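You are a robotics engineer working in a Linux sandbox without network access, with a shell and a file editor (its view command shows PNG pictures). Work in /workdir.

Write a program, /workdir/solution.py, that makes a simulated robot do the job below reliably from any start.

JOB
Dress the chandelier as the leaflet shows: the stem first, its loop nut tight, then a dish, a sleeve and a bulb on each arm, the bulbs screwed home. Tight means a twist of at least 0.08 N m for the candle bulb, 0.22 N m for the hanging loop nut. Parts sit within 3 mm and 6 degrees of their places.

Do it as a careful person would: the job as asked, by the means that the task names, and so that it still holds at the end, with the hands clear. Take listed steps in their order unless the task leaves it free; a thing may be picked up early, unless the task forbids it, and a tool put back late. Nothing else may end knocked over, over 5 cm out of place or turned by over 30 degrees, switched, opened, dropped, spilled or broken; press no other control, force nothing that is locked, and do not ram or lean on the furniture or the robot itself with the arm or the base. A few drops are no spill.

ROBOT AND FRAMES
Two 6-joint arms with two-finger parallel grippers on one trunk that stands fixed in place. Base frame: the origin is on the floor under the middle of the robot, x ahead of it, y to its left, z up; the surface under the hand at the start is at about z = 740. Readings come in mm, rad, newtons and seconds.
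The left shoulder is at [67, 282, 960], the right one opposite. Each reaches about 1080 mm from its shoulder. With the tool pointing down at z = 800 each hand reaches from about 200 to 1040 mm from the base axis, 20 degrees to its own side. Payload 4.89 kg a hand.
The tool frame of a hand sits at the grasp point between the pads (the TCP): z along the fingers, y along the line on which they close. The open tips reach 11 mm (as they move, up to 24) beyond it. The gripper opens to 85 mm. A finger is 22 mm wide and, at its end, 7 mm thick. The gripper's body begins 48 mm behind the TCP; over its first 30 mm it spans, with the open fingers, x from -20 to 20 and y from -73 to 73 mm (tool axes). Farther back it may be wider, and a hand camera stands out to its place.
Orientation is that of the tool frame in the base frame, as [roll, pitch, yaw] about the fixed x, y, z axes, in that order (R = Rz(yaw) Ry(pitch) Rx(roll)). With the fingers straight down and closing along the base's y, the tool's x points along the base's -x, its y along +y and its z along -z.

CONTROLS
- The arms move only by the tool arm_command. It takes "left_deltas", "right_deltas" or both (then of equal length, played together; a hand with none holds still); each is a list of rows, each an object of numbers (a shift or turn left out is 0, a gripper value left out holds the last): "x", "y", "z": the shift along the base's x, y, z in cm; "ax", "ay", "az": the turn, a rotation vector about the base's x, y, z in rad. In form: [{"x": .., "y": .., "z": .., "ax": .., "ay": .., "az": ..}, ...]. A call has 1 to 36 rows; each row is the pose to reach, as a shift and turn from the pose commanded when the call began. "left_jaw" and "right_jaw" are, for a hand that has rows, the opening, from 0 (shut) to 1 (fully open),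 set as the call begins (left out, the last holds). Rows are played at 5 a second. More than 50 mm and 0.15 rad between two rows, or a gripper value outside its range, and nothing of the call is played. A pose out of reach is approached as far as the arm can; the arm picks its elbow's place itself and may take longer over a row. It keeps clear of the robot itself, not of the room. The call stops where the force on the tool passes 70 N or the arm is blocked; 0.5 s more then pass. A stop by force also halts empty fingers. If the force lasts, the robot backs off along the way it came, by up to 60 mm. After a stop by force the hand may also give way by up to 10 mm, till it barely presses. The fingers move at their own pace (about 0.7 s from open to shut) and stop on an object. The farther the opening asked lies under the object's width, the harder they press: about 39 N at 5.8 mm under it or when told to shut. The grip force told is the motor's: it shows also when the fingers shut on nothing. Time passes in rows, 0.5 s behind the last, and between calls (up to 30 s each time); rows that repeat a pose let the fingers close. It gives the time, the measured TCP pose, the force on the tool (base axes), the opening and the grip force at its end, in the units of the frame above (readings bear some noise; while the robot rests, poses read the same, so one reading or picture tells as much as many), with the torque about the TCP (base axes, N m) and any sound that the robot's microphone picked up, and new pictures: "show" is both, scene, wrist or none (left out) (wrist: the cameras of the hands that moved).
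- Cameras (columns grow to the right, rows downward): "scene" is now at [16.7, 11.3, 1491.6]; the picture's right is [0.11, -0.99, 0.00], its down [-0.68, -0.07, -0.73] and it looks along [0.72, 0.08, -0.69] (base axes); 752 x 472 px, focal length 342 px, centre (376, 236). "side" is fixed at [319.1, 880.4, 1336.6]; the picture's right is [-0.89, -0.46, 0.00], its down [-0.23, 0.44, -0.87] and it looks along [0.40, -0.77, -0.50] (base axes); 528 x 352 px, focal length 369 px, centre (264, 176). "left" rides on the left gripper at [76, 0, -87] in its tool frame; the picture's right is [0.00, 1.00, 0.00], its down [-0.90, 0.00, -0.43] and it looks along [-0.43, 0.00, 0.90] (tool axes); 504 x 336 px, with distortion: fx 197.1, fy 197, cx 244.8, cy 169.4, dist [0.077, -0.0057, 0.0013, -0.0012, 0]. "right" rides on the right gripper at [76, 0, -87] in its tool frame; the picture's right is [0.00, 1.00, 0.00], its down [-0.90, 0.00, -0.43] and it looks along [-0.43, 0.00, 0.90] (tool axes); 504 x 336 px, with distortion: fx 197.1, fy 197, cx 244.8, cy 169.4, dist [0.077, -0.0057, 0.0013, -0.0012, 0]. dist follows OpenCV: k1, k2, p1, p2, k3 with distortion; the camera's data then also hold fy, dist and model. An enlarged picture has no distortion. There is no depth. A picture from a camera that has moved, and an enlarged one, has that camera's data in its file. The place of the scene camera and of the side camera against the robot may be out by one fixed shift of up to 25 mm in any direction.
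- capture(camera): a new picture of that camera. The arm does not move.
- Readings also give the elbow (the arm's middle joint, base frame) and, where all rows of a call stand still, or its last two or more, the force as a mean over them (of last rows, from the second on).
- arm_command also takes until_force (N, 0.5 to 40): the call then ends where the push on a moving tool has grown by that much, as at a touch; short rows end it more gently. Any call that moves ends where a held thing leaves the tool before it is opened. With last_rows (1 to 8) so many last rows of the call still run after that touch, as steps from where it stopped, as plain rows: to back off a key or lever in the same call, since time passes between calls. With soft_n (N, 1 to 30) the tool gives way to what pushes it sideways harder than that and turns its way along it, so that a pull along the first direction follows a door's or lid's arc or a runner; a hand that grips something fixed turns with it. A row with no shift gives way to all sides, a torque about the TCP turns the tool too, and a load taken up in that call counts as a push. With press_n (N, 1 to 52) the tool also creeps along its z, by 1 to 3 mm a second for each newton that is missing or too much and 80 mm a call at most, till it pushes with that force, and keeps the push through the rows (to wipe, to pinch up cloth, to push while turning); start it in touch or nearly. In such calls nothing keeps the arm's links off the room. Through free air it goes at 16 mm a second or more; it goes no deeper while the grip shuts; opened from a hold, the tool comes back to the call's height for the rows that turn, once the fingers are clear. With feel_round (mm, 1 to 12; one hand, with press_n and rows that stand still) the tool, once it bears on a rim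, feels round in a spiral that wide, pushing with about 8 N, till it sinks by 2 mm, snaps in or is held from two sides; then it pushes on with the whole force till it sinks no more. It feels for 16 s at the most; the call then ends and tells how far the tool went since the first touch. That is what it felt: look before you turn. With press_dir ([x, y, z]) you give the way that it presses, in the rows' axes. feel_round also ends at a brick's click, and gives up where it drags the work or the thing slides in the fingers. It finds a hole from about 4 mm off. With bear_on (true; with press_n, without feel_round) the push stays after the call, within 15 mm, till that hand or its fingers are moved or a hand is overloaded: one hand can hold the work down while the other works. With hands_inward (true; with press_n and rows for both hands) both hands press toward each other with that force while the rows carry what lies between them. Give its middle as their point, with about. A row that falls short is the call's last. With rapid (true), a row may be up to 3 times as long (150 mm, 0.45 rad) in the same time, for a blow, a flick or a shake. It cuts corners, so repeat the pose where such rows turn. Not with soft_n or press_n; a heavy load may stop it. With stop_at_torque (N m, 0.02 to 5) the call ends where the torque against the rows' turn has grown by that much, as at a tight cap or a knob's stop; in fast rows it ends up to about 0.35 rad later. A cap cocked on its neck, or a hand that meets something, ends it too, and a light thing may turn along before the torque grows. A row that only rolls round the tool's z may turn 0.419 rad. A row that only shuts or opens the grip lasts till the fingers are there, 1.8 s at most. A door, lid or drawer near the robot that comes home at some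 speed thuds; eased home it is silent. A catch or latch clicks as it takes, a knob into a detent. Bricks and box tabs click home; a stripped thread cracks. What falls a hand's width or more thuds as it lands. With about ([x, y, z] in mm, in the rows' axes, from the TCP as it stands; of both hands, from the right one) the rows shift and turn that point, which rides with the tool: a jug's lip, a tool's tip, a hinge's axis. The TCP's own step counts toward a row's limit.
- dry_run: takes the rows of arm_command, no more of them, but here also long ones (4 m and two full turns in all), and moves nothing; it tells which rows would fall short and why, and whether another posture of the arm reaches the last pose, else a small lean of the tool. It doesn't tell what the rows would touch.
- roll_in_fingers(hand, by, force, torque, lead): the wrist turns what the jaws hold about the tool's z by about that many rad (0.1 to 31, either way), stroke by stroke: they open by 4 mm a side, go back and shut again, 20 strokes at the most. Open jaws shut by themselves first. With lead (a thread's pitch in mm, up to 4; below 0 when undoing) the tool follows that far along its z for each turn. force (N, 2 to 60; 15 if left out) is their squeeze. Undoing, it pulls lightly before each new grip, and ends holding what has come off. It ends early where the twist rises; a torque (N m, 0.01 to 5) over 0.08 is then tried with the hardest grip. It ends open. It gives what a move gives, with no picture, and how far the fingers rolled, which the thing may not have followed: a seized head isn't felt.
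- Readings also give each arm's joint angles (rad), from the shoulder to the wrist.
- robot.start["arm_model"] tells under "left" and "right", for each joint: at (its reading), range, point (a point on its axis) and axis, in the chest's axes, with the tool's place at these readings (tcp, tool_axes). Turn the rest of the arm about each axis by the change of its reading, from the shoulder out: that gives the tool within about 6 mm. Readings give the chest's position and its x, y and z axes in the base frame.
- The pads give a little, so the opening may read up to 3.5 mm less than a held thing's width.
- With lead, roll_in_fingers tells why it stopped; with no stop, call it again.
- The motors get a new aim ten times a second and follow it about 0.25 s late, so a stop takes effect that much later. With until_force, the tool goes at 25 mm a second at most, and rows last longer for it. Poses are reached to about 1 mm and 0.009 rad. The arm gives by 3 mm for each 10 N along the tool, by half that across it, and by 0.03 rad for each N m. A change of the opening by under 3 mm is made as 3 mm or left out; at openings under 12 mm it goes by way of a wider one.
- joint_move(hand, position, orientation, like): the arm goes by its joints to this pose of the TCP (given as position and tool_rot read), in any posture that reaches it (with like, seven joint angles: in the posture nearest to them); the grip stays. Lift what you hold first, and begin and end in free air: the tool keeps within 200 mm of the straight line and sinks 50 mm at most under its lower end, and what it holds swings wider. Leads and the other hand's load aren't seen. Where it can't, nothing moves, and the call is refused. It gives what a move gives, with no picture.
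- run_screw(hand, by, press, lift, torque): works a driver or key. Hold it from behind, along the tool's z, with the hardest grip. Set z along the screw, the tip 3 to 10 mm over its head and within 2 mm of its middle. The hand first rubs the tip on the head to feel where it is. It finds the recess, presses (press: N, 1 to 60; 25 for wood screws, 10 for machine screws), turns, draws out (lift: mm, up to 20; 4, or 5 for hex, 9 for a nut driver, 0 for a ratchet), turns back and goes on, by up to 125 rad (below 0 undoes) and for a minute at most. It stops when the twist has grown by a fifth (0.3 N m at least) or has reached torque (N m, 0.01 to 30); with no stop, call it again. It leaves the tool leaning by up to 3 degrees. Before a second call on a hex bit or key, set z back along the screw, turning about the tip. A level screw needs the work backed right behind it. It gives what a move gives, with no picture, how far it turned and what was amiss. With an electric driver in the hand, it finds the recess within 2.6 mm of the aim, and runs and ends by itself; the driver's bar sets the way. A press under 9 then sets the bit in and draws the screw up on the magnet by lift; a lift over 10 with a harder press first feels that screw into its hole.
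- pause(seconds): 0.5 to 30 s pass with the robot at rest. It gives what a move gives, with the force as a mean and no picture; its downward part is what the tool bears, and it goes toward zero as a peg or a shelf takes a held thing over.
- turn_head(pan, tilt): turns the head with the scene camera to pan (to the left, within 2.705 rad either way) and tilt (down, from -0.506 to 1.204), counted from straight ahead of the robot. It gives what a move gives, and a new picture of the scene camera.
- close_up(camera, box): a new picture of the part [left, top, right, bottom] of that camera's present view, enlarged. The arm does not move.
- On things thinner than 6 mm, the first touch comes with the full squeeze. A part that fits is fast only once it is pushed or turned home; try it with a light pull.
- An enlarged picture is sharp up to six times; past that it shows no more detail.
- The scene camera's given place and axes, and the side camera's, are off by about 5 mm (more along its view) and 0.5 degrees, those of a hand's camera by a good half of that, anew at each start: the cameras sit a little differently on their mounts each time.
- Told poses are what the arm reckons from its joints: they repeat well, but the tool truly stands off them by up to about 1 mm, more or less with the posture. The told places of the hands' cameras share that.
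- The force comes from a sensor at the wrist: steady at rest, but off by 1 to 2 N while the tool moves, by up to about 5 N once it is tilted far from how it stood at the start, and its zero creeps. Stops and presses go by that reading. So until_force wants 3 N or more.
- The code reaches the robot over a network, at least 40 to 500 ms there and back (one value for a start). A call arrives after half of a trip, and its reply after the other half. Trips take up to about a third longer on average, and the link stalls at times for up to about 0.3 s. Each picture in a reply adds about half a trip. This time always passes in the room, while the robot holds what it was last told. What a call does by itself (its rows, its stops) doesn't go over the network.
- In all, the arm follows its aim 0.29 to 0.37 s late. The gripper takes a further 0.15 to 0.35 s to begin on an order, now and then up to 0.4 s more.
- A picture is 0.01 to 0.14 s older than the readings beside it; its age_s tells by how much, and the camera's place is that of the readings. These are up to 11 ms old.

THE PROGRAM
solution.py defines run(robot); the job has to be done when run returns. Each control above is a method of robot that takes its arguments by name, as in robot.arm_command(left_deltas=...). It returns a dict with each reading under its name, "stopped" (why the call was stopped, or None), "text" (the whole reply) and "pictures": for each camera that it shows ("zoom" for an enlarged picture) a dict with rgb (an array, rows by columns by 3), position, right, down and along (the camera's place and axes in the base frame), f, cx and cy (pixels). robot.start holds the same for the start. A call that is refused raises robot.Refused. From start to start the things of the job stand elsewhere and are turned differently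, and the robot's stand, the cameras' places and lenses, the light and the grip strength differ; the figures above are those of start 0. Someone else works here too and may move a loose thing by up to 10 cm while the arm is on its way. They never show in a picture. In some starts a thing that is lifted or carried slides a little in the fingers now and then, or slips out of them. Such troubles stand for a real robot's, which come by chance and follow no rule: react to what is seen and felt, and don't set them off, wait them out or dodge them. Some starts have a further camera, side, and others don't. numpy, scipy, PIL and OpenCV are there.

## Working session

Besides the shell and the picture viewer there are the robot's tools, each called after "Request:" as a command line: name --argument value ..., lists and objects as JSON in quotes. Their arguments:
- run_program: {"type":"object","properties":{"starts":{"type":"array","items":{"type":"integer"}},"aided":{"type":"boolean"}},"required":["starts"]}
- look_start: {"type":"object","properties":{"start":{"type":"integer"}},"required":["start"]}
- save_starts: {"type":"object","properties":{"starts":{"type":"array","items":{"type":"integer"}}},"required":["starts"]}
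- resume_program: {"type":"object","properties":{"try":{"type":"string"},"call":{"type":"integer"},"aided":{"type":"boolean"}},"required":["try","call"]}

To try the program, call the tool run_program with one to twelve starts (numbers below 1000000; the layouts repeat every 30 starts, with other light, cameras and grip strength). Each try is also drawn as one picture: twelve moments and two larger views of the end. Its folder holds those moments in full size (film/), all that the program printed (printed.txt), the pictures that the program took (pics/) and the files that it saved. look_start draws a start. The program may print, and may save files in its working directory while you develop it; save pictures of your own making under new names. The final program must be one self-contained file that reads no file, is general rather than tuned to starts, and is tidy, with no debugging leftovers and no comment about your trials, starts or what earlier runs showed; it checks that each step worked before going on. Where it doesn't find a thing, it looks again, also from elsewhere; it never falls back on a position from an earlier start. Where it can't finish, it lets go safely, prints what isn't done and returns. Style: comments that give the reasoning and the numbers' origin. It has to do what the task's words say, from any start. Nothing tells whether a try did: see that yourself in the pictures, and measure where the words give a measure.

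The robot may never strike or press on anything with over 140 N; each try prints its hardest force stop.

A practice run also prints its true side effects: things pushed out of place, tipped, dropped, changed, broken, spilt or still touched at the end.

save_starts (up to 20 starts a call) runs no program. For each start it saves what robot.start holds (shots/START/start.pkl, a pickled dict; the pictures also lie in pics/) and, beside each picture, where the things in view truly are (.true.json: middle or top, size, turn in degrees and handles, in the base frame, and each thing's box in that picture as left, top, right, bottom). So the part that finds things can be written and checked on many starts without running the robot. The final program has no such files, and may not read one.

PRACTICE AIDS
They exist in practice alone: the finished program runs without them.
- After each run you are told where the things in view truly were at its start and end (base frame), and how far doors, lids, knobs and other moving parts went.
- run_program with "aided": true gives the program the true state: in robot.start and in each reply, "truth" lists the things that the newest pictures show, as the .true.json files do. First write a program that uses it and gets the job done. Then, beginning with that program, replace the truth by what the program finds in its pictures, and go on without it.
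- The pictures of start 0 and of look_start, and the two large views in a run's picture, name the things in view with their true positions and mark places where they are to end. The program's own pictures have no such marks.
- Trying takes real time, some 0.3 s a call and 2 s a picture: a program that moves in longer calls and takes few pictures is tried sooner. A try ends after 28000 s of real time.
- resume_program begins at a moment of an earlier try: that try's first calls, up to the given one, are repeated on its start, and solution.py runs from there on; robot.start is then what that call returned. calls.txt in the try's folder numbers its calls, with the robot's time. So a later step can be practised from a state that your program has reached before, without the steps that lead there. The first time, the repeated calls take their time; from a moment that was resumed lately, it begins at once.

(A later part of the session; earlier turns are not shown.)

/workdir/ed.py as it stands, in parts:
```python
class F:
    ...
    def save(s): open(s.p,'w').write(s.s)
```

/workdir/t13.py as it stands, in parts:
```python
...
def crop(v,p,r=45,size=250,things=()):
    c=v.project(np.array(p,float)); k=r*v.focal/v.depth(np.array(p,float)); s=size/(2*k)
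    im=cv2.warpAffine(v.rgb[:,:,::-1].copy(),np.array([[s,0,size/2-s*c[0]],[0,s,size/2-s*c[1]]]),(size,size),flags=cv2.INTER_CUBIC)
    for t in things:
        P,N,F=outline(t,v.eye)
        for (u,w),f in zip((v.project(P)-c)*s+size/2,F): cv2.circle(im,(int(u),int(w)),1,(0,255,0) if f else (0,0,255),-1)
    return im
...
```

Request:
run_program --starts '[92,93,96,105,116,119,65,67,69,81,117,107]'

```text
start 92: the program ran to its end; ended at 1372 s after 499 calls; force stops 0; side effects: none; picture: runs/022_start92/film.png
truly, at the start (base frame, mm): blue drip dish middle [722.0, 208.0, 748.0], turned -66.0 degrees; candle sleeve middle [890.0, 419.0, 778.0], turned -90.0 degrees; blue drip dish middle [709.0, 337.0, 748.0], turned -108.0 degrees; candle sleeve middle [890.0, 355.0, 778.0], turned -90.0 degrees; blue drip dish middle [817.0, 478.0, 748.0], turned -62.0 degrees; candle sleeve middle [890.0, 291.0, 778.0], turned -90.0 degrees; blue drip dish middle [820.0, 183.0, 748.0], turned -69.0 degrees; candle sleeve middle [950.0, 387.0, 778.0], turned -90.0 degrees; blue drip dish middle [821.0, 371.0, 748.0], turned -91.0 degrees; candle sleeve middle [950.0, 323.0, 778.0], turned -90.0 degrees; brass collar middle [836.0, -101.0, 747.0], turned -79.0 degrees; blue pottery vase middle [732.0, -269.0, 767.0], turned -93.0 degrees; white china bead middle [790.0, -375.0, 757.0], turned -113.0 degrees; brass crown middle [816.0, -221.0, 748.0], turned -92.0 degrees; candle bulb middle [890.0, -231.0, 791.0], turned -90.0 degrees; candle bulb middle [890.0, -295.0, 791.0], turned -90.0 degrees
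truly, at the end (base frame, mm): blue drip dish middle [879.0, 149.0, 828.0], turned -76.0 degrees; candle sleeve middle [879.0, 148.0, 854.0], turned -110.0 degrees; blue drip dish middle [966.0, 29.0, 828.0], turned -163.0 degrees; candle sleeve middle [879.0, -89.0, 854.0], turned -64.0 degrees; blue drip dish middle [878.0, -89.0, 828.0], turned -47.0 degrees; candle sleeve middle [965.0, 29.0, 854.0], turned -14.0 degrees; blue drip dish middle [739.0, 103.0, 828.0], turned -84.0 degrees; candle sleeve middle [739.0, -44.0, 854.0], turned -130.0 degrees; blue drip dish middle [738.0, -44.0, 828.0], turned -131.0 degrees; candle sleeve middle [739.0, 103.0, 854.0], turned -55.0 degrees; brass collar middle [840.0, 30.0, 827.0], turned -74.0 degrees; blue pottery vase middle [841.0, 30.0, 862.0], turned -44.0 degrees; white china bead middle [840.0, 30.0, 907.0], turned -73.0 degrees; brass crown middle [840.0, 29.0, 932.0], turned -88.0 degrees; candle bulb middle [879.0, -89.0, 916.0], turned -75.0 degrees; candle bulb middle [879.0, 149.0, 916.0], turned -135.0 degrees
The chandelier is dressed.

start 93: the program ran to its end; ended at 1494 s after 493 calls; force stops 0; side effects: none; picture: runs/022_start93/film.png
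truly, at the start (base frame, mm): blue drip dish middle [713.0, 220.0, 748.0], turned -90.0 degrees; candle sleeve middle [890.0, 419.0, 778.0], turned -90.0 degrees; blue drip dish middle [689.0, 321.0, 748.0], turned -107.0 degrees; candle sleeve middle [890.0, 355.0, 778.0], turned -90.0 degrees; blue drip dish middle [693.0, 405.0, 748.0], turned -80.0 degrees; candle sleeve middle [890.0, 291.0, 778.0], turned -90.0 degrees; blue drip dish middle [811.0, 235.0, 748.0], turned -101.0 degrees; candle sleeve middle [950.0, 387.0, 778.0], turned -90.0 degrees; blue drip dish middle [780.0, 371.0, 748.0], turned -64.0 degrees; candle sleeve middle [950.0, 323.0, 778.0], turned -90.0 degrees; brass collar middle [801.0, -168.0, 747.0], turned -88.0 degrees; blue pottery vase middle [686.0, -273.0, 767.0], turned -112.0 degrees; white china bead middle [774.0, -255.0, 757.0], turned -88.0 degrees; brass crown middle [729.0, -90.0, 748.0], turned -64.0 degrees; candle bulb middle [890.0, -231.0, 791.0], turned -90.0 degrees; candle bulb middle [890.0, -295.0, 791.0], turned -90.0 degrees
truly, at the end (base frame, mm): blue drip dish middle [879.0, -89.0, 828.0], turned -118.0 degrees; candle sleeve middle [879.0, 148.0, 854.0], turned -120.0 degrees; blue drip dish middle [965.0, 30.0, 828.0], turned -136.0 degrees; candle sleeve middle [965.0, 29.0, 854.0], turned -35.0 degrees; blue drip dish middle [879.0, 149.0, 828.0], turned -110.0 degrees; candle sleeve middle [879.0, -89.0, 854.0], turned -60.0 degrees; blue drip dish middle [739.0, -44.0, 828.0], turned -131.0 degrees; candle sleeve middle [739.0, 103.0, 854.0], turned -114.0 degrees; blue drip dish middle [739.0, 103.0, 828.0], turned -94.0 degrees; candle sleeve middle [739.0, -44.0, 854.0], turned -123.0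 degrees; brass collar middle [840.0, 30.0, 827.0], turned -53.0 degrees; blue pottery vase middle [841.0, 30.0, 862.0], turned -63.0 degrees; white china bead middle [840.0, 30.0, 907.0], turned -58.0 degrees; brass crown middle [840.0, 30.0, 932.0], turned -59.0 degrees; candle bulb middle [965.0, 30.0, 916.0], turned 34.0 degrees; candle bulb middle [879.0, -89.0, 916.0], turned -66.0 degrees
Trying again, since the bead is not in the fingers.
The chandelier is dressed.

start 96: the program ran to its end; ended at 1479 s after 514 calls; force stops 0; side effects: none; picture: runs/022_start96/film.png
truly, at the start (base frame, mm): blue drip dish middle [828.0, 167.0, 748.0], turned -121.0 degrees; candle sleeve middle [890.0, 419.0, 778.0], turned -90.0 degrees; blue drip dish middle [703.0, 289.0, 748.0], turned -106.0 degrees; candle sleeve middle [890.0, 355.0, 778.0], turned -90.0 degrees; blue drip dish middle [829.0, 492.0, 748.0], turned -80.0 degrees; candle sleeve middle [890.0, 291.0, 778.0], turned -90.0 degrees; blue drip dish middle [718.0, 189.0, 748.0], turned -103.0 degrees; candle sleeve middle [950.0, 387.0, 778.0], turned -90.0 degrees; blue drip dish middle [801.0, 408.0, 748.0], turned -91.0 degrees; candle sleeve middle [950.0, 323.0, 778.0], turned -90.0 degrees; brass collar middle [822.0, -248.0, 747.0], turned -89.0 degrees; blue pottery vase middle [723.0, -271.0, 767.0], turned -71.0 degrees; white china bead middle [732.0, -401.0, 757.0], turned -98.0 degrees; brass crown middle [921.0, -115.0, 748.0], turned -108.0 degrees; candle bulb middle [890.0, -231.0, 791.0], turned -90.0 degrees; candle bulb middle [890.0, -295.0, 791.0], turned -90.0 degrees
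truly, at the end (base frame, mm): blue drip dish middle [739.0, 104.0, 828.0], turned -126.0 degrees; candle sleeve middle [966.0, 30.0, 854.0], turned -135.0 degrees; blue drip dish middle [965.0, 30.0, 828.0], turned -156.0 degrees; candle sleeve middle [879.0, -88.0, 854.0], turned -65.0 degrees; blue drip dish middle [738.0, -44.0, 828.0], turned -129.0 degrees; candle sleeve middle [879.0, 149.0, 854.0], turned -10.0 degrees; blue drip dish middle [878.0, 149.0, 828.0], turned -113.0 degrees; candle sleeve middle [739.0, -44.0, 854.0], turned -130.0 degrees; blue drip dish middle [879.0, -89.0, 828.0], turned -66.0 degrees; candle sleeve middle [739.0, 103.0, 854.0], turned -55.0 degrees; brass collar middle [840.0, 30.0, 827.0], turned -96.0 degrees; blue pottery vase middle [840.0, 29.0, 862.0], turned -21.0 degrees; white china bead middle [840.0, 29.0, 907.0], turned -54.0 degrees; brass crown middle [840.0, 30.0, 932.0], turned -165.0 degrees; candle bulb middle [879.0, -89.0, 916.0], turned -74.0 degrees; candle bulb middle [879.0, 149.0, 916.0], turned -134.0 degrees
Trying again, since the collar is not in the fingers.
The chandelier is dressed.

start 105: the program ran to its end; ended at 1393 s after 486 calls; force stops 0; side effects: none; picture: runs/022_start105/film.png
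truly, at the start (base frame, mm): blue drip dish middle [795.0, 152.0, 748.0], turned -82.0 degrees; candle sleeve middle [890.0, 419.0, 778.0], turned -90.0 degrees; blue drip dish middle [688.0, 358.0, 748.0], turned -89.0 degrees; candle sleeve middle [890.0, 355.0, 778.0], turned -90.0 degrees; blue drip dish middle [722.0, 475.0, 748.0], turned -90.0 degrees; candle sleeve middle [890.0, 291.0, 778.0], turned -90.0 degrees; blue drip dish middle [759.0, 237.0, 748.0], turned -67.0 degrees; candle sleeve middle [950.0, 387.0, 778.0], turned -90.0 degrees; blue drip dish middle [773.0, 375.0, 748.0], turned -74.0 degrees; candle sleeve middle [950.0, 323.0, 778.0], turned -90.0 degrees; brass collar middle [680.0, -56.0, 747.0], turned -99.0 degrees; blue pottery vase middle [687.0, -283.0, 767.0], turned -84.0 degrees; white china bead middle [818.0, -258.0, 757.0], turned -109.0 degrees; brass crown middle [821.0, -127.0, 748.0], turned -121.0 degrees; candle bulb middle [890.0, -231.0, 791.0], turned -90.0 degrees; candle bulb middle [890.0, -295.0, 791.0], turned -90.0 degrees
truly, at the end (base frame, mm): blue drip dish middle [739.0, -44.0, 828.0], turned -66.0 degrees; candle sleeve middle [965.0, 30.0, 854.0], turned -135.0 degrees; blue drip dish middle [966.0, 30.0, 828.0], turned -143.0 degrees; candle sleeve middle [879.0, -89.0, 854.0], turned -64.0 degrees; blue drip dish middle [879.0, 149.0, 828.0], turned -125.0 degrees; candle sleeve middle [879.0, 149.0, 854.0], turned -10.0 degrees; blue drip dish middle [879.0, -89.0, 828.0], turned -77.0 degrees; candle sleeve middle [739.0, -43.0, 854.0], turned -129.0 degrees; blue drip dish middle [739.0, 103.0, 828.0], turned -104.0 degrees; candle sleeve middle [739.0, 103.0, 854.0], turned -55.0 degrees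; brass collar middle [840.0, 30.0, 827.0], turned -67.0 degrees; blue pottery vase middle [841.0, 30.0, 862.0], turned -34.0 degrees; white china bead middle [841.0, 30.0, 907.0], turned -104.0 degrees; brass crown middle [840.0, 30.0, 932.0], turned -101.0 degrees; candle bulb middle [879.0, -89.0, 916.0], turned -70.0 degrees; candle bulb middle [879.0, 149.0, 916.0], turned -80.0 degrees
The chandelier is dressed.

start 116: the program ran to its end; ended at 1400 s after 481 calls; force stops 0; side effects: none; picture: runs/022_start116/film.png
truly, at the start (base frame, mm): blue drip dish middle [686.0, 201.0, 748.0], turned -82.0 degrees; candle sleeve middle [890.0, 419.0, 778.0], turned -90.0 degrees; blue drip dish middle [678.0, 358.0, 748.0], turned -88.0 degrees; candle sleeve middle [890.0, 355.0, 778.0], turned -90.0 degrees; blue drip dish middle [817.0, 492.0, 748.0], turned -83.0 degrees; candle sleeve middle [890.0, 291.0, 778.0], turned -90.0 degrees; blue drip dish middle [767.0, 214.0, 748.0], turned -84.0 degrees; candle sleeve middle [950.0, 387.0, 778.0], turned -90.0 degrees; blue drip dish middle [809.0, 341.0, 748.0], turned -107.0 degrees; candle sleeve middle [950.0, 323.0, 778.0], turned -90.0 degrees; brass collar middle [695.0, -64.0, 747.0], turned -120.0 degrees; blue pottery vase middle [685.0, -261.0, 767.0], turned -71.0 degrees; white china bead middle [792.0, -273.0, 757.0], turned -85.0 degrees; brass crown middle [792.0, -119.0, 748.0], turned -71.0 degrees; candle bulb middle [890.0, -231.0, 791.0], turned -90.0 degrees; candle bulb middle [890.0, -295.0, 791.0], turned -90.0 degrees
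truly, at the end (base frame, mm): blue drip dish middle [879.0, 149.0, 828.0], turned -92.0 degrees; candle sleeve middle [879.0, 149.0, 854.0], turned -110.0 degrees; blue drip dish middle [965.0, 30.0, 828.0], turned -143.0 degrees; candle sleeve middle [878.0, -89.0, 854.0], turned -64.0 degrees; blue drip dish middle [739.0, -43.0, 828.0], turned -133.0 degrees; candle sleeve middle [965.0, 30.0, 854.0], turned -25.0 degrees; blue drip dish middle [879.0, -89.0, 828.0], turned -155.0 degrees; candle sleeve middle [739.0, -43.0, 854.0], turned -130.0 degrees; blue drip dish middle [739.0, 104.0, 828.0], turned -137.0 degrees; candle sleeve middle [739.0, 103.0, 854.0], turned -54.0 degrees; brass collar middle [840.0, 30.0, 827.0], turned -80.0 degrees; blue pottery vase middle [840.0, 30.0, 862.0], turned -27.0 degrees; white china bead middle [840.0, 30.0, 907.0], turned -51.0 degrees; brass crown middle [840.0, 30.0, 932.0], turned -57.0 degrees; candle bulb middle [965.0, 30.0, 916.0], turned 45.0 degrees; candle bulb middle [879.0, -89.0, 916.0], turned -65.0 degrees
The chandelier is dressed.

start 119: the program ran to its end; ended at 1420 s after 538 calls; force stops 0; side effects: none; picture: runs/022_start119/film.png
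truly, at the start (base frame, mm): blue drip dish middle [844.0, 210.0, 748.0], turned -72.0 degrees; candle sleeve middle [890.0, 419.0, 778.0], turned -90.0 degrees; blue drip dish middle [702.0, 230.0, 748.0], turned -55.0 degrees; candle sleeve middle [890.0, 355.0, 778.0], turned -90.0 degrees; blue drip dish middle [722.0, 473.0, 748.0], turned -87.0 degrees; candle sleeve middle [890.0, 291.0, 778.0], turned -90.0 degrees; blue drip dish middle [791.0, 313.0, 748.0], turned -94.0 degrees; candle sleeve middle [950.0, 387.0, 778.0], turned -90.0 degrees; blue drip dish middle [783.0, 394.0, 748.0], turned -89.0 degrees; candle sleeve middle [950.0, 323.0, 778.0], turned -90.0 degrees; brass collar middle [681.0, -177.0, 747.0], turned -81.0 degrees; blue pottery vase middle [705.0, -261.0, 767.0], turned -59.0 degrees; white china bead middle [811.0, -364.0, 757.0], turned -59.0 degrees; brass crown middle [784.0, -223.0, 748.0], turned -91.0 degrees; candle bulb middle [890.0, -231.0, 791.0], turned -90.0 degrees; candle bulb middle [890.0, -295.0, 791.0], turned -90.0 degrees
truly, at the end (base frame, mm): blue drip dish middle [739.0, -44.0, 828.0], turned -101.0 degrees; candle sleeve middle [878.0, 148.0, 854.0], turned -110.0 degrees; blue drip dish middle [965.0, 30.0, 828.0], turned -100.0 degrees; candle sleeve middle [879.0, -89.0, 854.0], turned -64.0 degrees; blue drip dish middle [879.0, 149.0, 828.0], turned -122.0 degrees; candle sleeve middle [965.0, 30.0, 854.0], turned -14.0 degrees; blue drip dish middle [739.0, 103.0, 828.0], turned -119.0 degrees; candle sleeve middle [739.0, -44.0, 854.0], turned -130.0 degrees; blue drip dish middle [879.0, -89.0, 828.0], turned -43.0 degrees; candle sleeve middle [739.0, 103.0, 854.0], turned -55.0 degrees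; brass collar middle [840.0, 30.0, 827.0], turned -102.0 degrees; blue pottery vase middle [840.0, 31.0, 862.0], turned -14.0 degrees; white china bead middle [840.0, 30.0, 907.0], turned -24.0 degrees; brass crown middle [840.0, 30.0, 932.0], turned -142.0 degrees; candle bulb middle [879.0, -89.0, 916.0], turned -71.0 degrees; candle bulb middle [879.0, 149.0, 916.0], turned -139.0 degrees
The chandelier is dressed.

start 65: the program ran to its end; ended at 1586 s after 519 calls; force stops 0; side effects: none; picture: runs/022_start65/film.png
truly, at the start (base frame, mm): blue drip dish middle [777.0, 152.0, 748.0], turned -57.0 degrees; candle sleeve middle [890.0, 419.0, 778.0], turned -90.0 degrees; blue drip dish middle [722.0, 347.0, 748.0], turned -95.0 degrees; candle sleeve middle [890.0, 355.0, 778.0], turned -90.0 degrees; blue drip dish middle [751.0, 479.0, 748.0], turned -72.0 degrees; candle sleeve middle [890.0, 291.0, 778.0], turned -90.0 degrees; blue drip dish middle [689.0, 240.0, 748.0], turned -104.0 degrees; candle sleeve middle [950.0, 387.0, 778.0], turned -90.0 degrees; blue drip dish middle [819.0, 374.0, 748.0], turned -85.0 degrees; candle sleeve middle [950.0, 323.0, 778.0], turned -90.0 degrees; brass collar middle [713.0, -118.0, 747.0], turned -73.0 degrees; blue pottery vase middle [728.0, -285.0, 767.0], turned -74.0 degrees; white china bead middle [794.0, -411.0, 757.0], turned -102.0 degrees; brass crown middle [818.0, -110.0, 748.0], turned -67.0 degrees; candle bulb middle [890.0, -231.0, 791.0], turned -90.0 degrees; candle bulb middle [890.0, -295.0, 791.0], turned -90.0 degrees
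truly, at the end (base frame, mm): blue drip dish middle [739.0, 104.0, 828.0], turned -17.0 degrees; candle sleeve middle [879.0, 148.0, 854.0], turned -110.0 degrees; blue drip dish middle [879.0, 148.0, 828.0], turned -120.0 degrees; candle sleeve middle [879.0, -89.0, 854.0], turned -64.0 degrees; blue drip dish middle [879.0, -89.0, 828.0], turned -57.0 degrees; candle sleeve middle [965.0, 30.0, 854.0], turned -25.0 degrees; blue drip dish middle [966.0, 29.0, 828.0], turned -149.0 degrees; candle sleeve middle [739.0, 103.0, 854.0], turned -114.0 degrees; blue drip dish middle [739.0, -44.0, 828.0], turned -125.0 degrees; candle sleeve middle [739.0, -44.0, 854.0], turned -125.0 degrees; brass collar middle [840.0, 30.0, 827.0], turned -38.0 degrees; blue pottery vase middle [840.0, 30.0, 862.0], turned -25.0 degrees; white china bead middle [840.0, 30.0, 907.0], turned -62.0 degrees; brass crown middle [841.0, 30.0, 932.0], turned -55.0 degrees; candle bulb middle [965.0, 30.0, 916.0], turned 45.0 degrees; candle bulb middle [879.0, -89.0, 916.0], turned -66.0 degrees
The chandelier is dressed.

start 67: the program ran to its end; ended at 1390 s after 487 calls; force stops 0; side effects: none; picture: runs/022_start67/film.png
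truly, at the start (base frame, mm): blue drip dish middle [709.0, 195.0, 748.0], turned -91.0 degrees; candle sleeve middle [890.0, 419.0, 778.0], turned -90.0 degrees; blue drip dish middle [709.0, 273.0, 748.0], turned -102.0 degrees; candle sleeve middle [890.0, 355.0, 778.0], turned -90.0 degrees; blue drip dish middle [688.0, 400.0, 748.0], turned -98.0 degrees; candle sleeve middle [890.0, 291.0, 778.0], turned -90.0 degrees; blue drip dish middle [808.0, 304.0, 748.0], turned -111.0 degrees; candle sleeve middle [950.0, 387.0, 778.0], turned -90.0 degrees; blue drip dish middle [784.0, 401.0, 748.0], turned -85.0 degrees; candle sleeve middle [950.0, 323.0, 778.0], turned -90.0 degrees; brass collar middle [829.0, -177.0, 747.0], turned -103.0 degrees; blue pottery vase middle [721.0, -263.0, 767.0], turned -96.0 degrees; white china bead middle [827.0, -398.0, 757.0], turned -80.0 degrees; brass crown middle [730.0, -98.0, 748.0], turned -74.0 degrees; candle bulb middle [890.0, -231.0, 791.0], turned -90.0 degrees; candle bulb middle [890.0, -295.0, 791.0], turned -90.0 degrees
truly, at the end (base frame, mm): blue drip dish middle [879.0, -89.0, 828.0], turned -51.0 degrees; candle sleeve middle [879.0, -89.0, 854.0], turned -61.0 degrees; blue drip dish middle [878.0, 149.0, 828.0], turned -96.0 degrees; candle sleeve middle [965.0, 30.0, 854.0], turned -35.0 degrees; blue drip dish middle [965.0, 30.0, 828.0], turned -161.0 degrees; candle sleeve middle [879.0, 148.0, 854.0], turned -110.0 degrees; blue drip dish middle [739.0, -44.0, 828.0], turned -149.0 degrees; candle sleeve middle [738.0, -44.0, 854.0], turned -129.0 degrees; blue drip dish middle [739.0, 103.0, 828.0], turned -119.0 degrees; candle sleeve middle [739.0, 102.0, 854.0], turned -55.0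 degrees; brass collar middle [841.0, 29.0, 827.0], turned -58.0 degrees; blue pottery vase middle [840.0, 29.0, 862.0], turned -157.0 degrees; white china bead middle [840.0, 30.0, 907.0], turned -51.0 degrees; brass crown middle [840.0, 30.0, 932.0], turned -65.0 degrees; candle bulb middle [965.0, 30.0, 916.0], turned 31.0 degrees; candle bulb middle [879.0, -89.0, 916.0], turned -70.0 degrees
The chandelier is dressed.

start 69: the program ran to its end; ended at 1528 s after 477 calls; force stops 0; side effects: none; picture: runs/022_start69/film.png
truly, at the start (base frame, mm): blue drip dish middle [747.0, 215.0, 748.0], turned -63.0 degrees; candle sleeve middle [890.0, 419.0, 778.0], turned -90.0 degrees; blue drip dish middle [707.0, 347.0, 748.0], turned -93.0 degrees; candle sleeve middle [890.0, 355.0, 778.0], turned -90.0 degrees; blue drip dish middle [782.0, 471.0, 748.0], turned -106.0 degrees; candle sleeve middle [890.0, 291.0, 778.0], turned -90.0 degrees; blue drip dish middle [918.0, 204.0, 748.0], turned -79.0 degrees; candle sleeve middle [950.0, 387.0, 778.0], turned -90.0 degrees; blue drip dish middle [804.0, 345.0, 748.0], turned -85.0 degrees; candle sleeve middle [950.0, 323.0, 778.0], turned -90.0 degrees; brass collar middle [696.0, -139.0, 747.0], turned -110.0 degrees; blue pottery vase middle [678.0, -271.0, 767.0], turned -92.0 degrees; white china bead middle [780.0, -252.0, 757.0], turned -57.0 degrees; brass crown middle [823.0, -150.0, 748.0], turned -107.0 degrees; candle bulb middle [890.0, -231.0, 791.0], turned -90.0 degrees; candle bulb middle [890.0, -295.0, 791.0], turned -90.0 degrees
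truly, at the end (base frame, mm): blue drip dish middle [878.0, 148.0, 828.0], turned -78.0 degrees; candle sleeve middle [879.0, -89.0, 854.0], turned -70.0 degrees; blue drip dish middle [965.0, 30.0, 828.0], turned -147.0 degrees; candle sleeve middle [879.0, 148.0, 854.0], turned -15.0 degrees; blue drip dish middle [879.0, -89.0, 828.0], turned -90.0 degrees; candle sleeve middle [965.0, 29.0, 854.0], turned -24.0 degrees; blue drip dish middle [739.0, -43.0, 828.0], turned -15.0 degrees; candle sleeve middle [739.0, -44.0, 854.0], turned -129.0 degrees; blue drip dish middle [739.0, 103.0, 828.0], turned -115.0 degrees; candle sleeve middle [739.0, 103.0, 854.0], turned -43.0 degrees; brass collar middle [841.0, 30.0, 827.0], turned -74.0 degrees; blue pottery vase middle [840.0, 30.0, 862.0], turned -42.0 degrees; white china bead middle [840.0, 30.0, 907.0], turned -100.0 degrees; brass crown middle [840.0, 29.0, 932.0], turned -83.0 degrees; candle bulb middle [879.0, -89.0, 916.0], turned -75.0 degrees; candle bulb middle [879.0, 149.0, 916.0], turned -140.0 degrees
Trying again, since the collar is not in the fingers.
The chandelier is dressed.

start 81: the program ran to its end; ended at 1374 s after 486 calls; force stops 0; side effects: none; picture: runs/022_start81/film.png
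truly, at the start (base frame, mm): blue drip dish middle [842.0, 197.0, 748.0], turned -127.0 degrees; candle sleeve middle [890.0, 419.0, 778.0], turned -90.0 degrees; blue drip dish middle [718.0, 300.0, 748.0], turned -80.0 degrees; candle sleeve middle [890.0, 355.0, 778.0], turned -90.0 degrees; blue drip dish middle [798.0, 485.0, 748.0], turned -122.0 degrees; candle sleeve middle [890.0, 291.0, 778.0], turned -90.0 degrees; blue drip dish middle [811.0, 288.0, 748.0], turned -97.0 degrees; candle sleeve middle [950.0, 387.0, 778.0], turned -90.0 degrees; blue drip dish middle [772.0, 378.0, 748.0], turned -88.0 degrees; candle sleeve middle [950.0, 323.0, 778.0], turned -90.0 degrees; brass collar middle [762.0, -185.0, 747.0], turned -111.0 degrees; blue pottery vase middle [691.0, -268.0, 767.0], turned -99.0 degrees; white china bead middle [841.0, -423.0, 757.0], turned -91.0 degrees; brass crown middle [923.0, -95.0, 748.0], turned -94.0 degrees; candle bulb middle [890.0, -231.0, 791.0], turned -90.0 degrees; candle bulb middle [890.0, -295.0, 791.0], turned -90.0 degrees
truly, at the end (base frame, mm): blue drip dish middle [739.0, -44.0, 828.0], turned -152.0 degrees; candle sleeve middle [879.0, -89.0, 854.0], turned -62.0 degrees; blue drip dish middle [965.0, 29.0, 828.0], turned -130.0 degrees; candle sleeve middle [879.0, 148.0, 854.0], turned -15.0 degrees; blue drip dish middle [879.0, -89.0, 828.0], turned -107.0 degrees; candle sleeve middle [965.0, 29.0, 854.0], turned -25.0 degrees; blue drip dish middle [739.0, 104.0, 828.0], turned -122.0 degrees; candle sleeve middle [739.0, -44.0, 854.0], turned -129.0 degrees; blue drip dish middle [879.0, 149.0, 828.0], turned -112.0 degrees; candle sleeve middle [739.0, 103.0, 854.0], turned -55.0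 degrees; brass collar middle [839.0, 30.0, 827.0], turned -110.0 degrees; blue pottery vase middle [840.0, 29.0, 862.0], turned -49.0 degrees; white china bead middle [840.0, 29.0, 907.0], turned -92.0 degrees; brass crown middle [840.0, 30.0, 932.0], turned -149.0 degrees; candle bulb middle [965.0, 30.0, 916.0], turned 34.0 degrees; candle bulb middle [879.0, -89.0, 916.0], turned -65.0 degrees
The chandelier is dressed.

start 117: the program ran to its end; ended at 1383 s after 487 calls; force stops 0; side effects: none; picture: runs/022_start117/film.png
truly, at the start (base frame, mm): blue drip dish middle [776.0, 204.0, 748.0], turned -103.0 degrees; candle sleeve middle [890.0, 419.0, 778.0], turned -90.0 degrees; blue drip dish middle [688.0, 262.0, 748.0], turned -100.0 degrees; candle sleeve middle [890.0, 355.0, 778.0], turned -90.0 degrees; blue drip dish middle [787.0, 460.0, 748.0], turned -95.0 degrees; candle sleeve middle [890.0, 291.0, 778.0], turned -90.0 degrees; blue drip dish middle [779.0, 300.0, 748.0], turned -91.0 degrees; candle sleeve middle [950.0, 387.0, 778.0], turned -90.0 degrees; blue drip dish middle [787.0, 378.0, 748.0], turned -83.0 degrees; candle sleeve middle [950.0, 323.0, 778.0], turned -90.0 degrees; brass collar middle [698.0, -91.0, 747.0], turned -112.0 degrees; blue pottery vase middle [688.0, -276.0, 767.0], turned -60.0 degrees; white china bead middle [740.0, -382.0, 757.0], turned -60.0 degrees; brass crown middle [883.0, -143.0, 748.0], turned -73.0 degrees; candle bulb middle [890.0, -231.0, 791.0], turned -90.0 degrees; candle bulb middle [890.0, -295.0, 791.0], turned -90.0 degrees
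truly, at the end (base frame, mm): blue drip dish middle [879.0, 148.0, 828.0], turned -112.0 degrees; candle sleeve middle [879.0, 148.0, 854.0], turned -120.0 degrees; blue drip dish middle [965.0, 30.0, 828.0], turned -144.0 degrees; candle sleeve middle [965.0, 29.0, 854.0], turned -34.0 degrees; blue drip dish middle [739.0, 103.0, 828.0], turned -105.0 degrees; candle sleeve middle [879.0, -89.0, 854.0], turned -60.0 degrees; blue drip dish middle [878.0, -90.0, 828.0], turned -105.0 degrees; candle sleeve middle [739.0, 103.0, 854.0], turned -115.0 degrees; blue drip dish middle [739.0, -44.0, 828.0], turned -123.0 degrees; candle sleeve middle [739.0, -44.0, 854.0], turned -124.0 degrees; brass collar middle [840.0, 30.0, 827.0], turned -74.0 degrees; blue pottery vase middle [841.0, 30.0, 862.0], turned -10.0 degrees; white china bead middle [840.0, 30.0, 907.0], turned -21.0 degrees; brass crown middle [840.0, 30.0, 932.0], turned -89.0 degrees; candle bulb middle [965.0, 30.0, 916.0], turned 45.0 degrees; candle bulb middle [879.0, -89.0, 916.0], turned -66.0 degrees
The chandelier is dressed.

start 107: the program ran to its end; ended at 1482 s after 515 calls; force stops 0; side effects: none; picture: runs/022_start107/film.png
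truly, at the start (base frame, mm): blue drip dish middle [682.0, 216.0, 748.0], turned -90.0 degrees; candle sleeve middle [890.0, 419.0, 778.0], turned -90.0 degrees; blue drip dish middle [703.0, 340.0, 748.0], turned -88.0 degrees; candle sleeve middle [890.0, 355.0, 778.0], turned -90.0 degrees; blue drip dish middle [703.0, 419.0, 748.0], turned -83.0 degrees; candle sleeve middle [890.0, 291.0, 778.0], turned -90.0 degrees; blue drip dish middle [789.0, 280.0, 748.0], turned -118.0 degrees; candle sleeve middle [950.0, 387.0, 778.0], turned -90.0 degrees; blue drip dish middle [790.0, 395.0, 748.0], turned -93.0 degrees; candle sleeve middle [950.0, 323.0, 778.0], turned -90.0 degrees; brass collar middle [711.0, -104.0, 747.0], turned -84.0 degrees; blue pottery vase middle [709.0, -271.0, 767.0], turned -102.0 degrees; white china bead middle [782.0, -411.0, 757.0], turned -88.0 degrees; brass crown middle [853.0, -144.0, 748.0], turned -111.0 degrees; candle bulb middle [890.0, -231.0, 791.0], turned -90.0 degrees; candle bulb middle [890.0, -295.0, 791.0], turned -90.0 degrees
truly, at the end (base frame, mm): blue drip dish middle [879.0, -89.0, 828.0], turned -9.0 degrees; candle sleeve middle [965.0, 31.0, 854.0], turned -135.0 degrees; blue drip dish middle [965.0, 30.0, 828.0], turned -103.0 degrees; candle sleeve middle [879.0, 149.0, 854.0], turned -109.0 degrees; blue drip dish middle [878.0, 149.0, 828.0], turned -111.0 degrees; candle sleeve middle [879.0, -89.0, 854.0], turned -60.0 degrees; blue drip dish middle [739.0, 104.0, 828.0], turned -144.0 degrees; candle sleeve middle [738.0, 104.0, 854.0], turned -114.0 degrees; blue drip dish middle [739.0, -44.0, 828.0], turned -138.0 degrees; candle sleeve middle [739.0, -43.0, 854.0], turned -124.0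 degrees; brass collar middle [840.0, 30.0, 827.0], turned -39.0 degrees; blue pottery vase middle [840.0, 30.0, 862.0], turned -52.0 degrees; white china bead middle [840.0, 30.0, 907.0], turned -44.0 degrees; brass crown middle [840.0, 31.0, 932.0], turned -88.0 degrees; candle bulb middle [879.0, -89.0, 916.0], turned -70.0 degrees; candle bulb middle [879.0, 149.0, 916.0], turned -116.0 degrees
Trying again, since the dish is not in the fingers.
The chandelier is dressed.
```

```bash
cd /workdir && cmp solution.py final_v6.py && echo same && ls runs | grep '^022' && ls runs/022_start92* && ls runs/022_start92*/film && ls runs/022_start92*/pics | tail -5
```

```text
same
022_start105
022_start107
022_start116
022_start117
022_start119
022_start65
022_start67
022_start69
022_start81
022_start92
022_start93
022_start96
calls.txt
film
film.png
pics
printed.txt
solution.py
00_0s.png
01_60s.png
02_105s.png
03_157s.png
04_231s.png
05_326s.png
06_460s.png
07_641s.png
08_882s.png
09_1034s.png
10_1213s.png
11_1372s.png
517_zoom.png
521_zoom.json
521_zoom.png
523_zoom.json
523_zoom.png
```

```bash
cd /workdir && python3 - <<'E'
from PIL import Image, ImageDraw
import glob
ds=sorted(glob.glob('runs/022_start*'))
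im=Image.open(ds[0]+'/film.png'); print(im.size)
im=Image.open(sorted(glob.glob(ds[0]+'/film/11_*'))[0]); print(im.size)
E
tail -n 5 runs/022_start*/printed.txt | head -100
```

```text
(1280, 1000)
(640, 400)
==> runs/022_start105/printed.txt <==
The chandelier is dressed.

==> runs/022_start107/printed.txt <==
Trying again, since the dish is not in the fingers.
The chandelier is dressed.

==> runs/022_start116/printed.txt <==
The chandelier is dressed.

==> runs/022_start117/printed.txt <==
The chandelier is dressed.

==> runs/022_start119/printed.txt <==
The chandelier is dressed.

==> runs/022_start65/printed.txt <==
The chandelier is dressed.

==> runs/022_start67/printed.txt <==
The chandelier is dressed.

==> runs/022_start69/printed.txt <==
Trying again, since the collar is not in the fingers.
The chandelier is dressed.

==> runs/022_start81/printed.txt <==
The chandelier is dressed.

==> runs/022_start92/printed.txt <==
The chandelier is dressed.

==> runs/022_start93/printed.txt <==
Trying again, since the bead is not in the fingers.
The chandelier is dressed.

==> runs/022_start96/printed.txt <==
Trying again, since the collar is not in the fingers.
The chandelier is dressed.
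```

View /workdir/runs/022_start92/film.png

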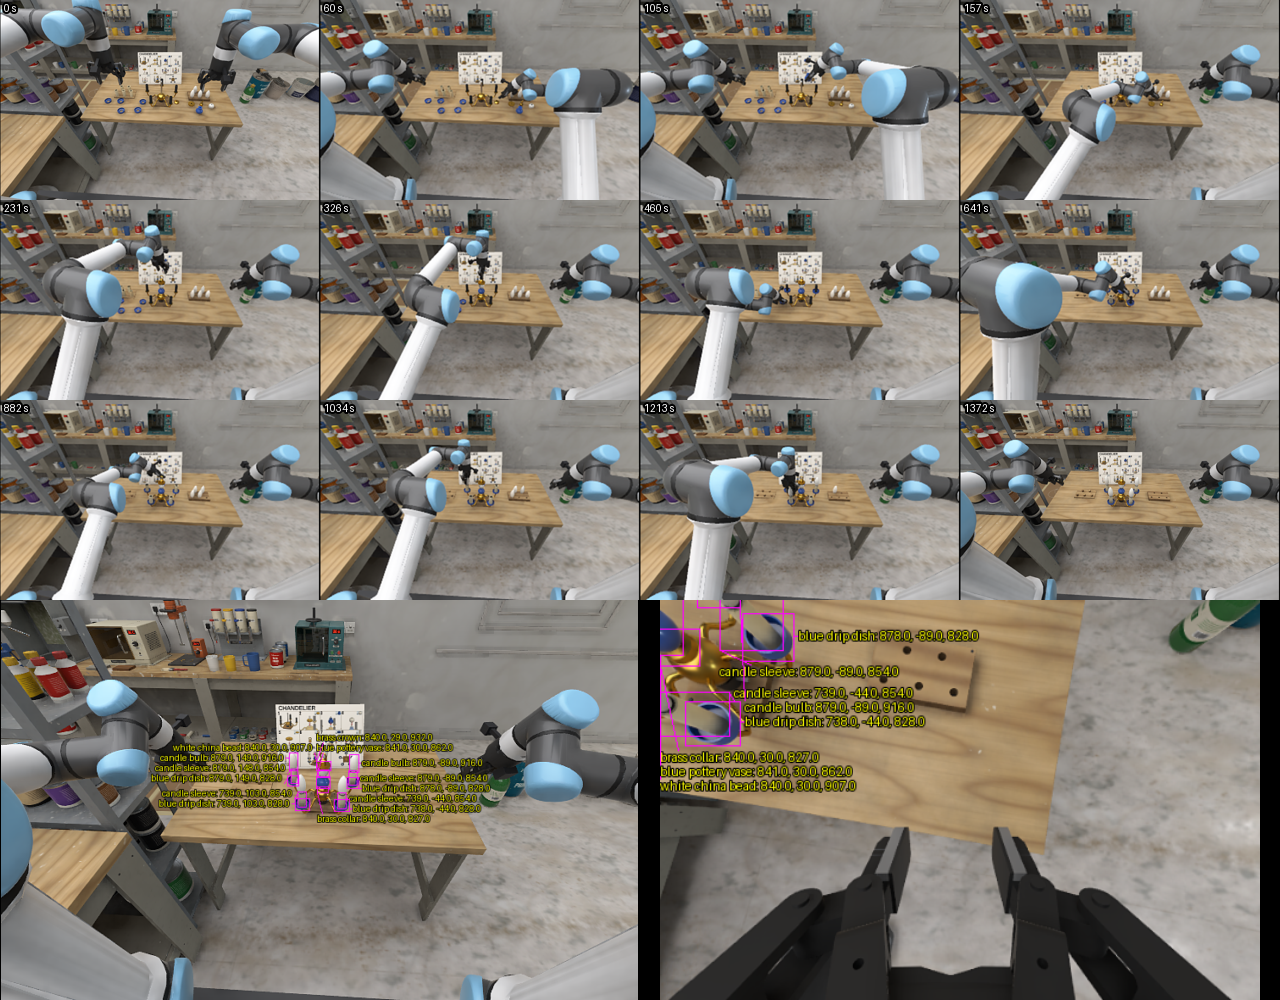

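```bash
cd /workdir && python3 - <<'E'
from PIL import Image, ImageDraw
import glob
ds=sorted(glob.glob('runs/022_start*'))
W,H=480,360
sheet=Image.new('RGB',(W*4,H*3))
for i,d in enumerate(ds):
    f=sorted(glob.glob(d+'/pics/*_zoom.png'))[-1]
    im=Image.open(f).convert('RGB'); im.thumbnail((W,H))
    ImageDraw.Draw(im).text((3,3),d[5:]+' '+f.split('/')[-1],fill=(255,0,0))
    sheet.paste(im,((i%4)*W,(i//4)*H))
sheet.save('v/end_zoom_022.png')
sheet=Image.new('RGB',(W*4,H*3))
for i,d in enumerate(ds):
    f=sorted(glob.glob(d+'/film/11_*'))[-1]
    im=Image.open(f).convert('RGB').crop((200,80,440,260)).resize((W,H),Image.LANCZOS)
    ImageDraw.Draw(im).text((3,3),d[5:],fill=(255,0,0))
    sheet.paste(im,((i%4)*W,(i//4)*H))
sheet.save('v/end_film_022.png')
E
tail -n 12 runs/022_start92/calls.txt | cut -c1-200
```

```text
488 1352.6 s arm_command
489 1353.7 s arm_command
490 1355.0 s arm_command
491 1356.1 s arm_command
492 1357.2 s arm_command
493 1358.3 s arm_command
494 1360.7 s arm_command
495 1364.4 s arm_command
496 1366.3 s arm_command
497 1370.2 s arm_command
498 1371.3 s arm_command
499 1372.5 s arm_command
```

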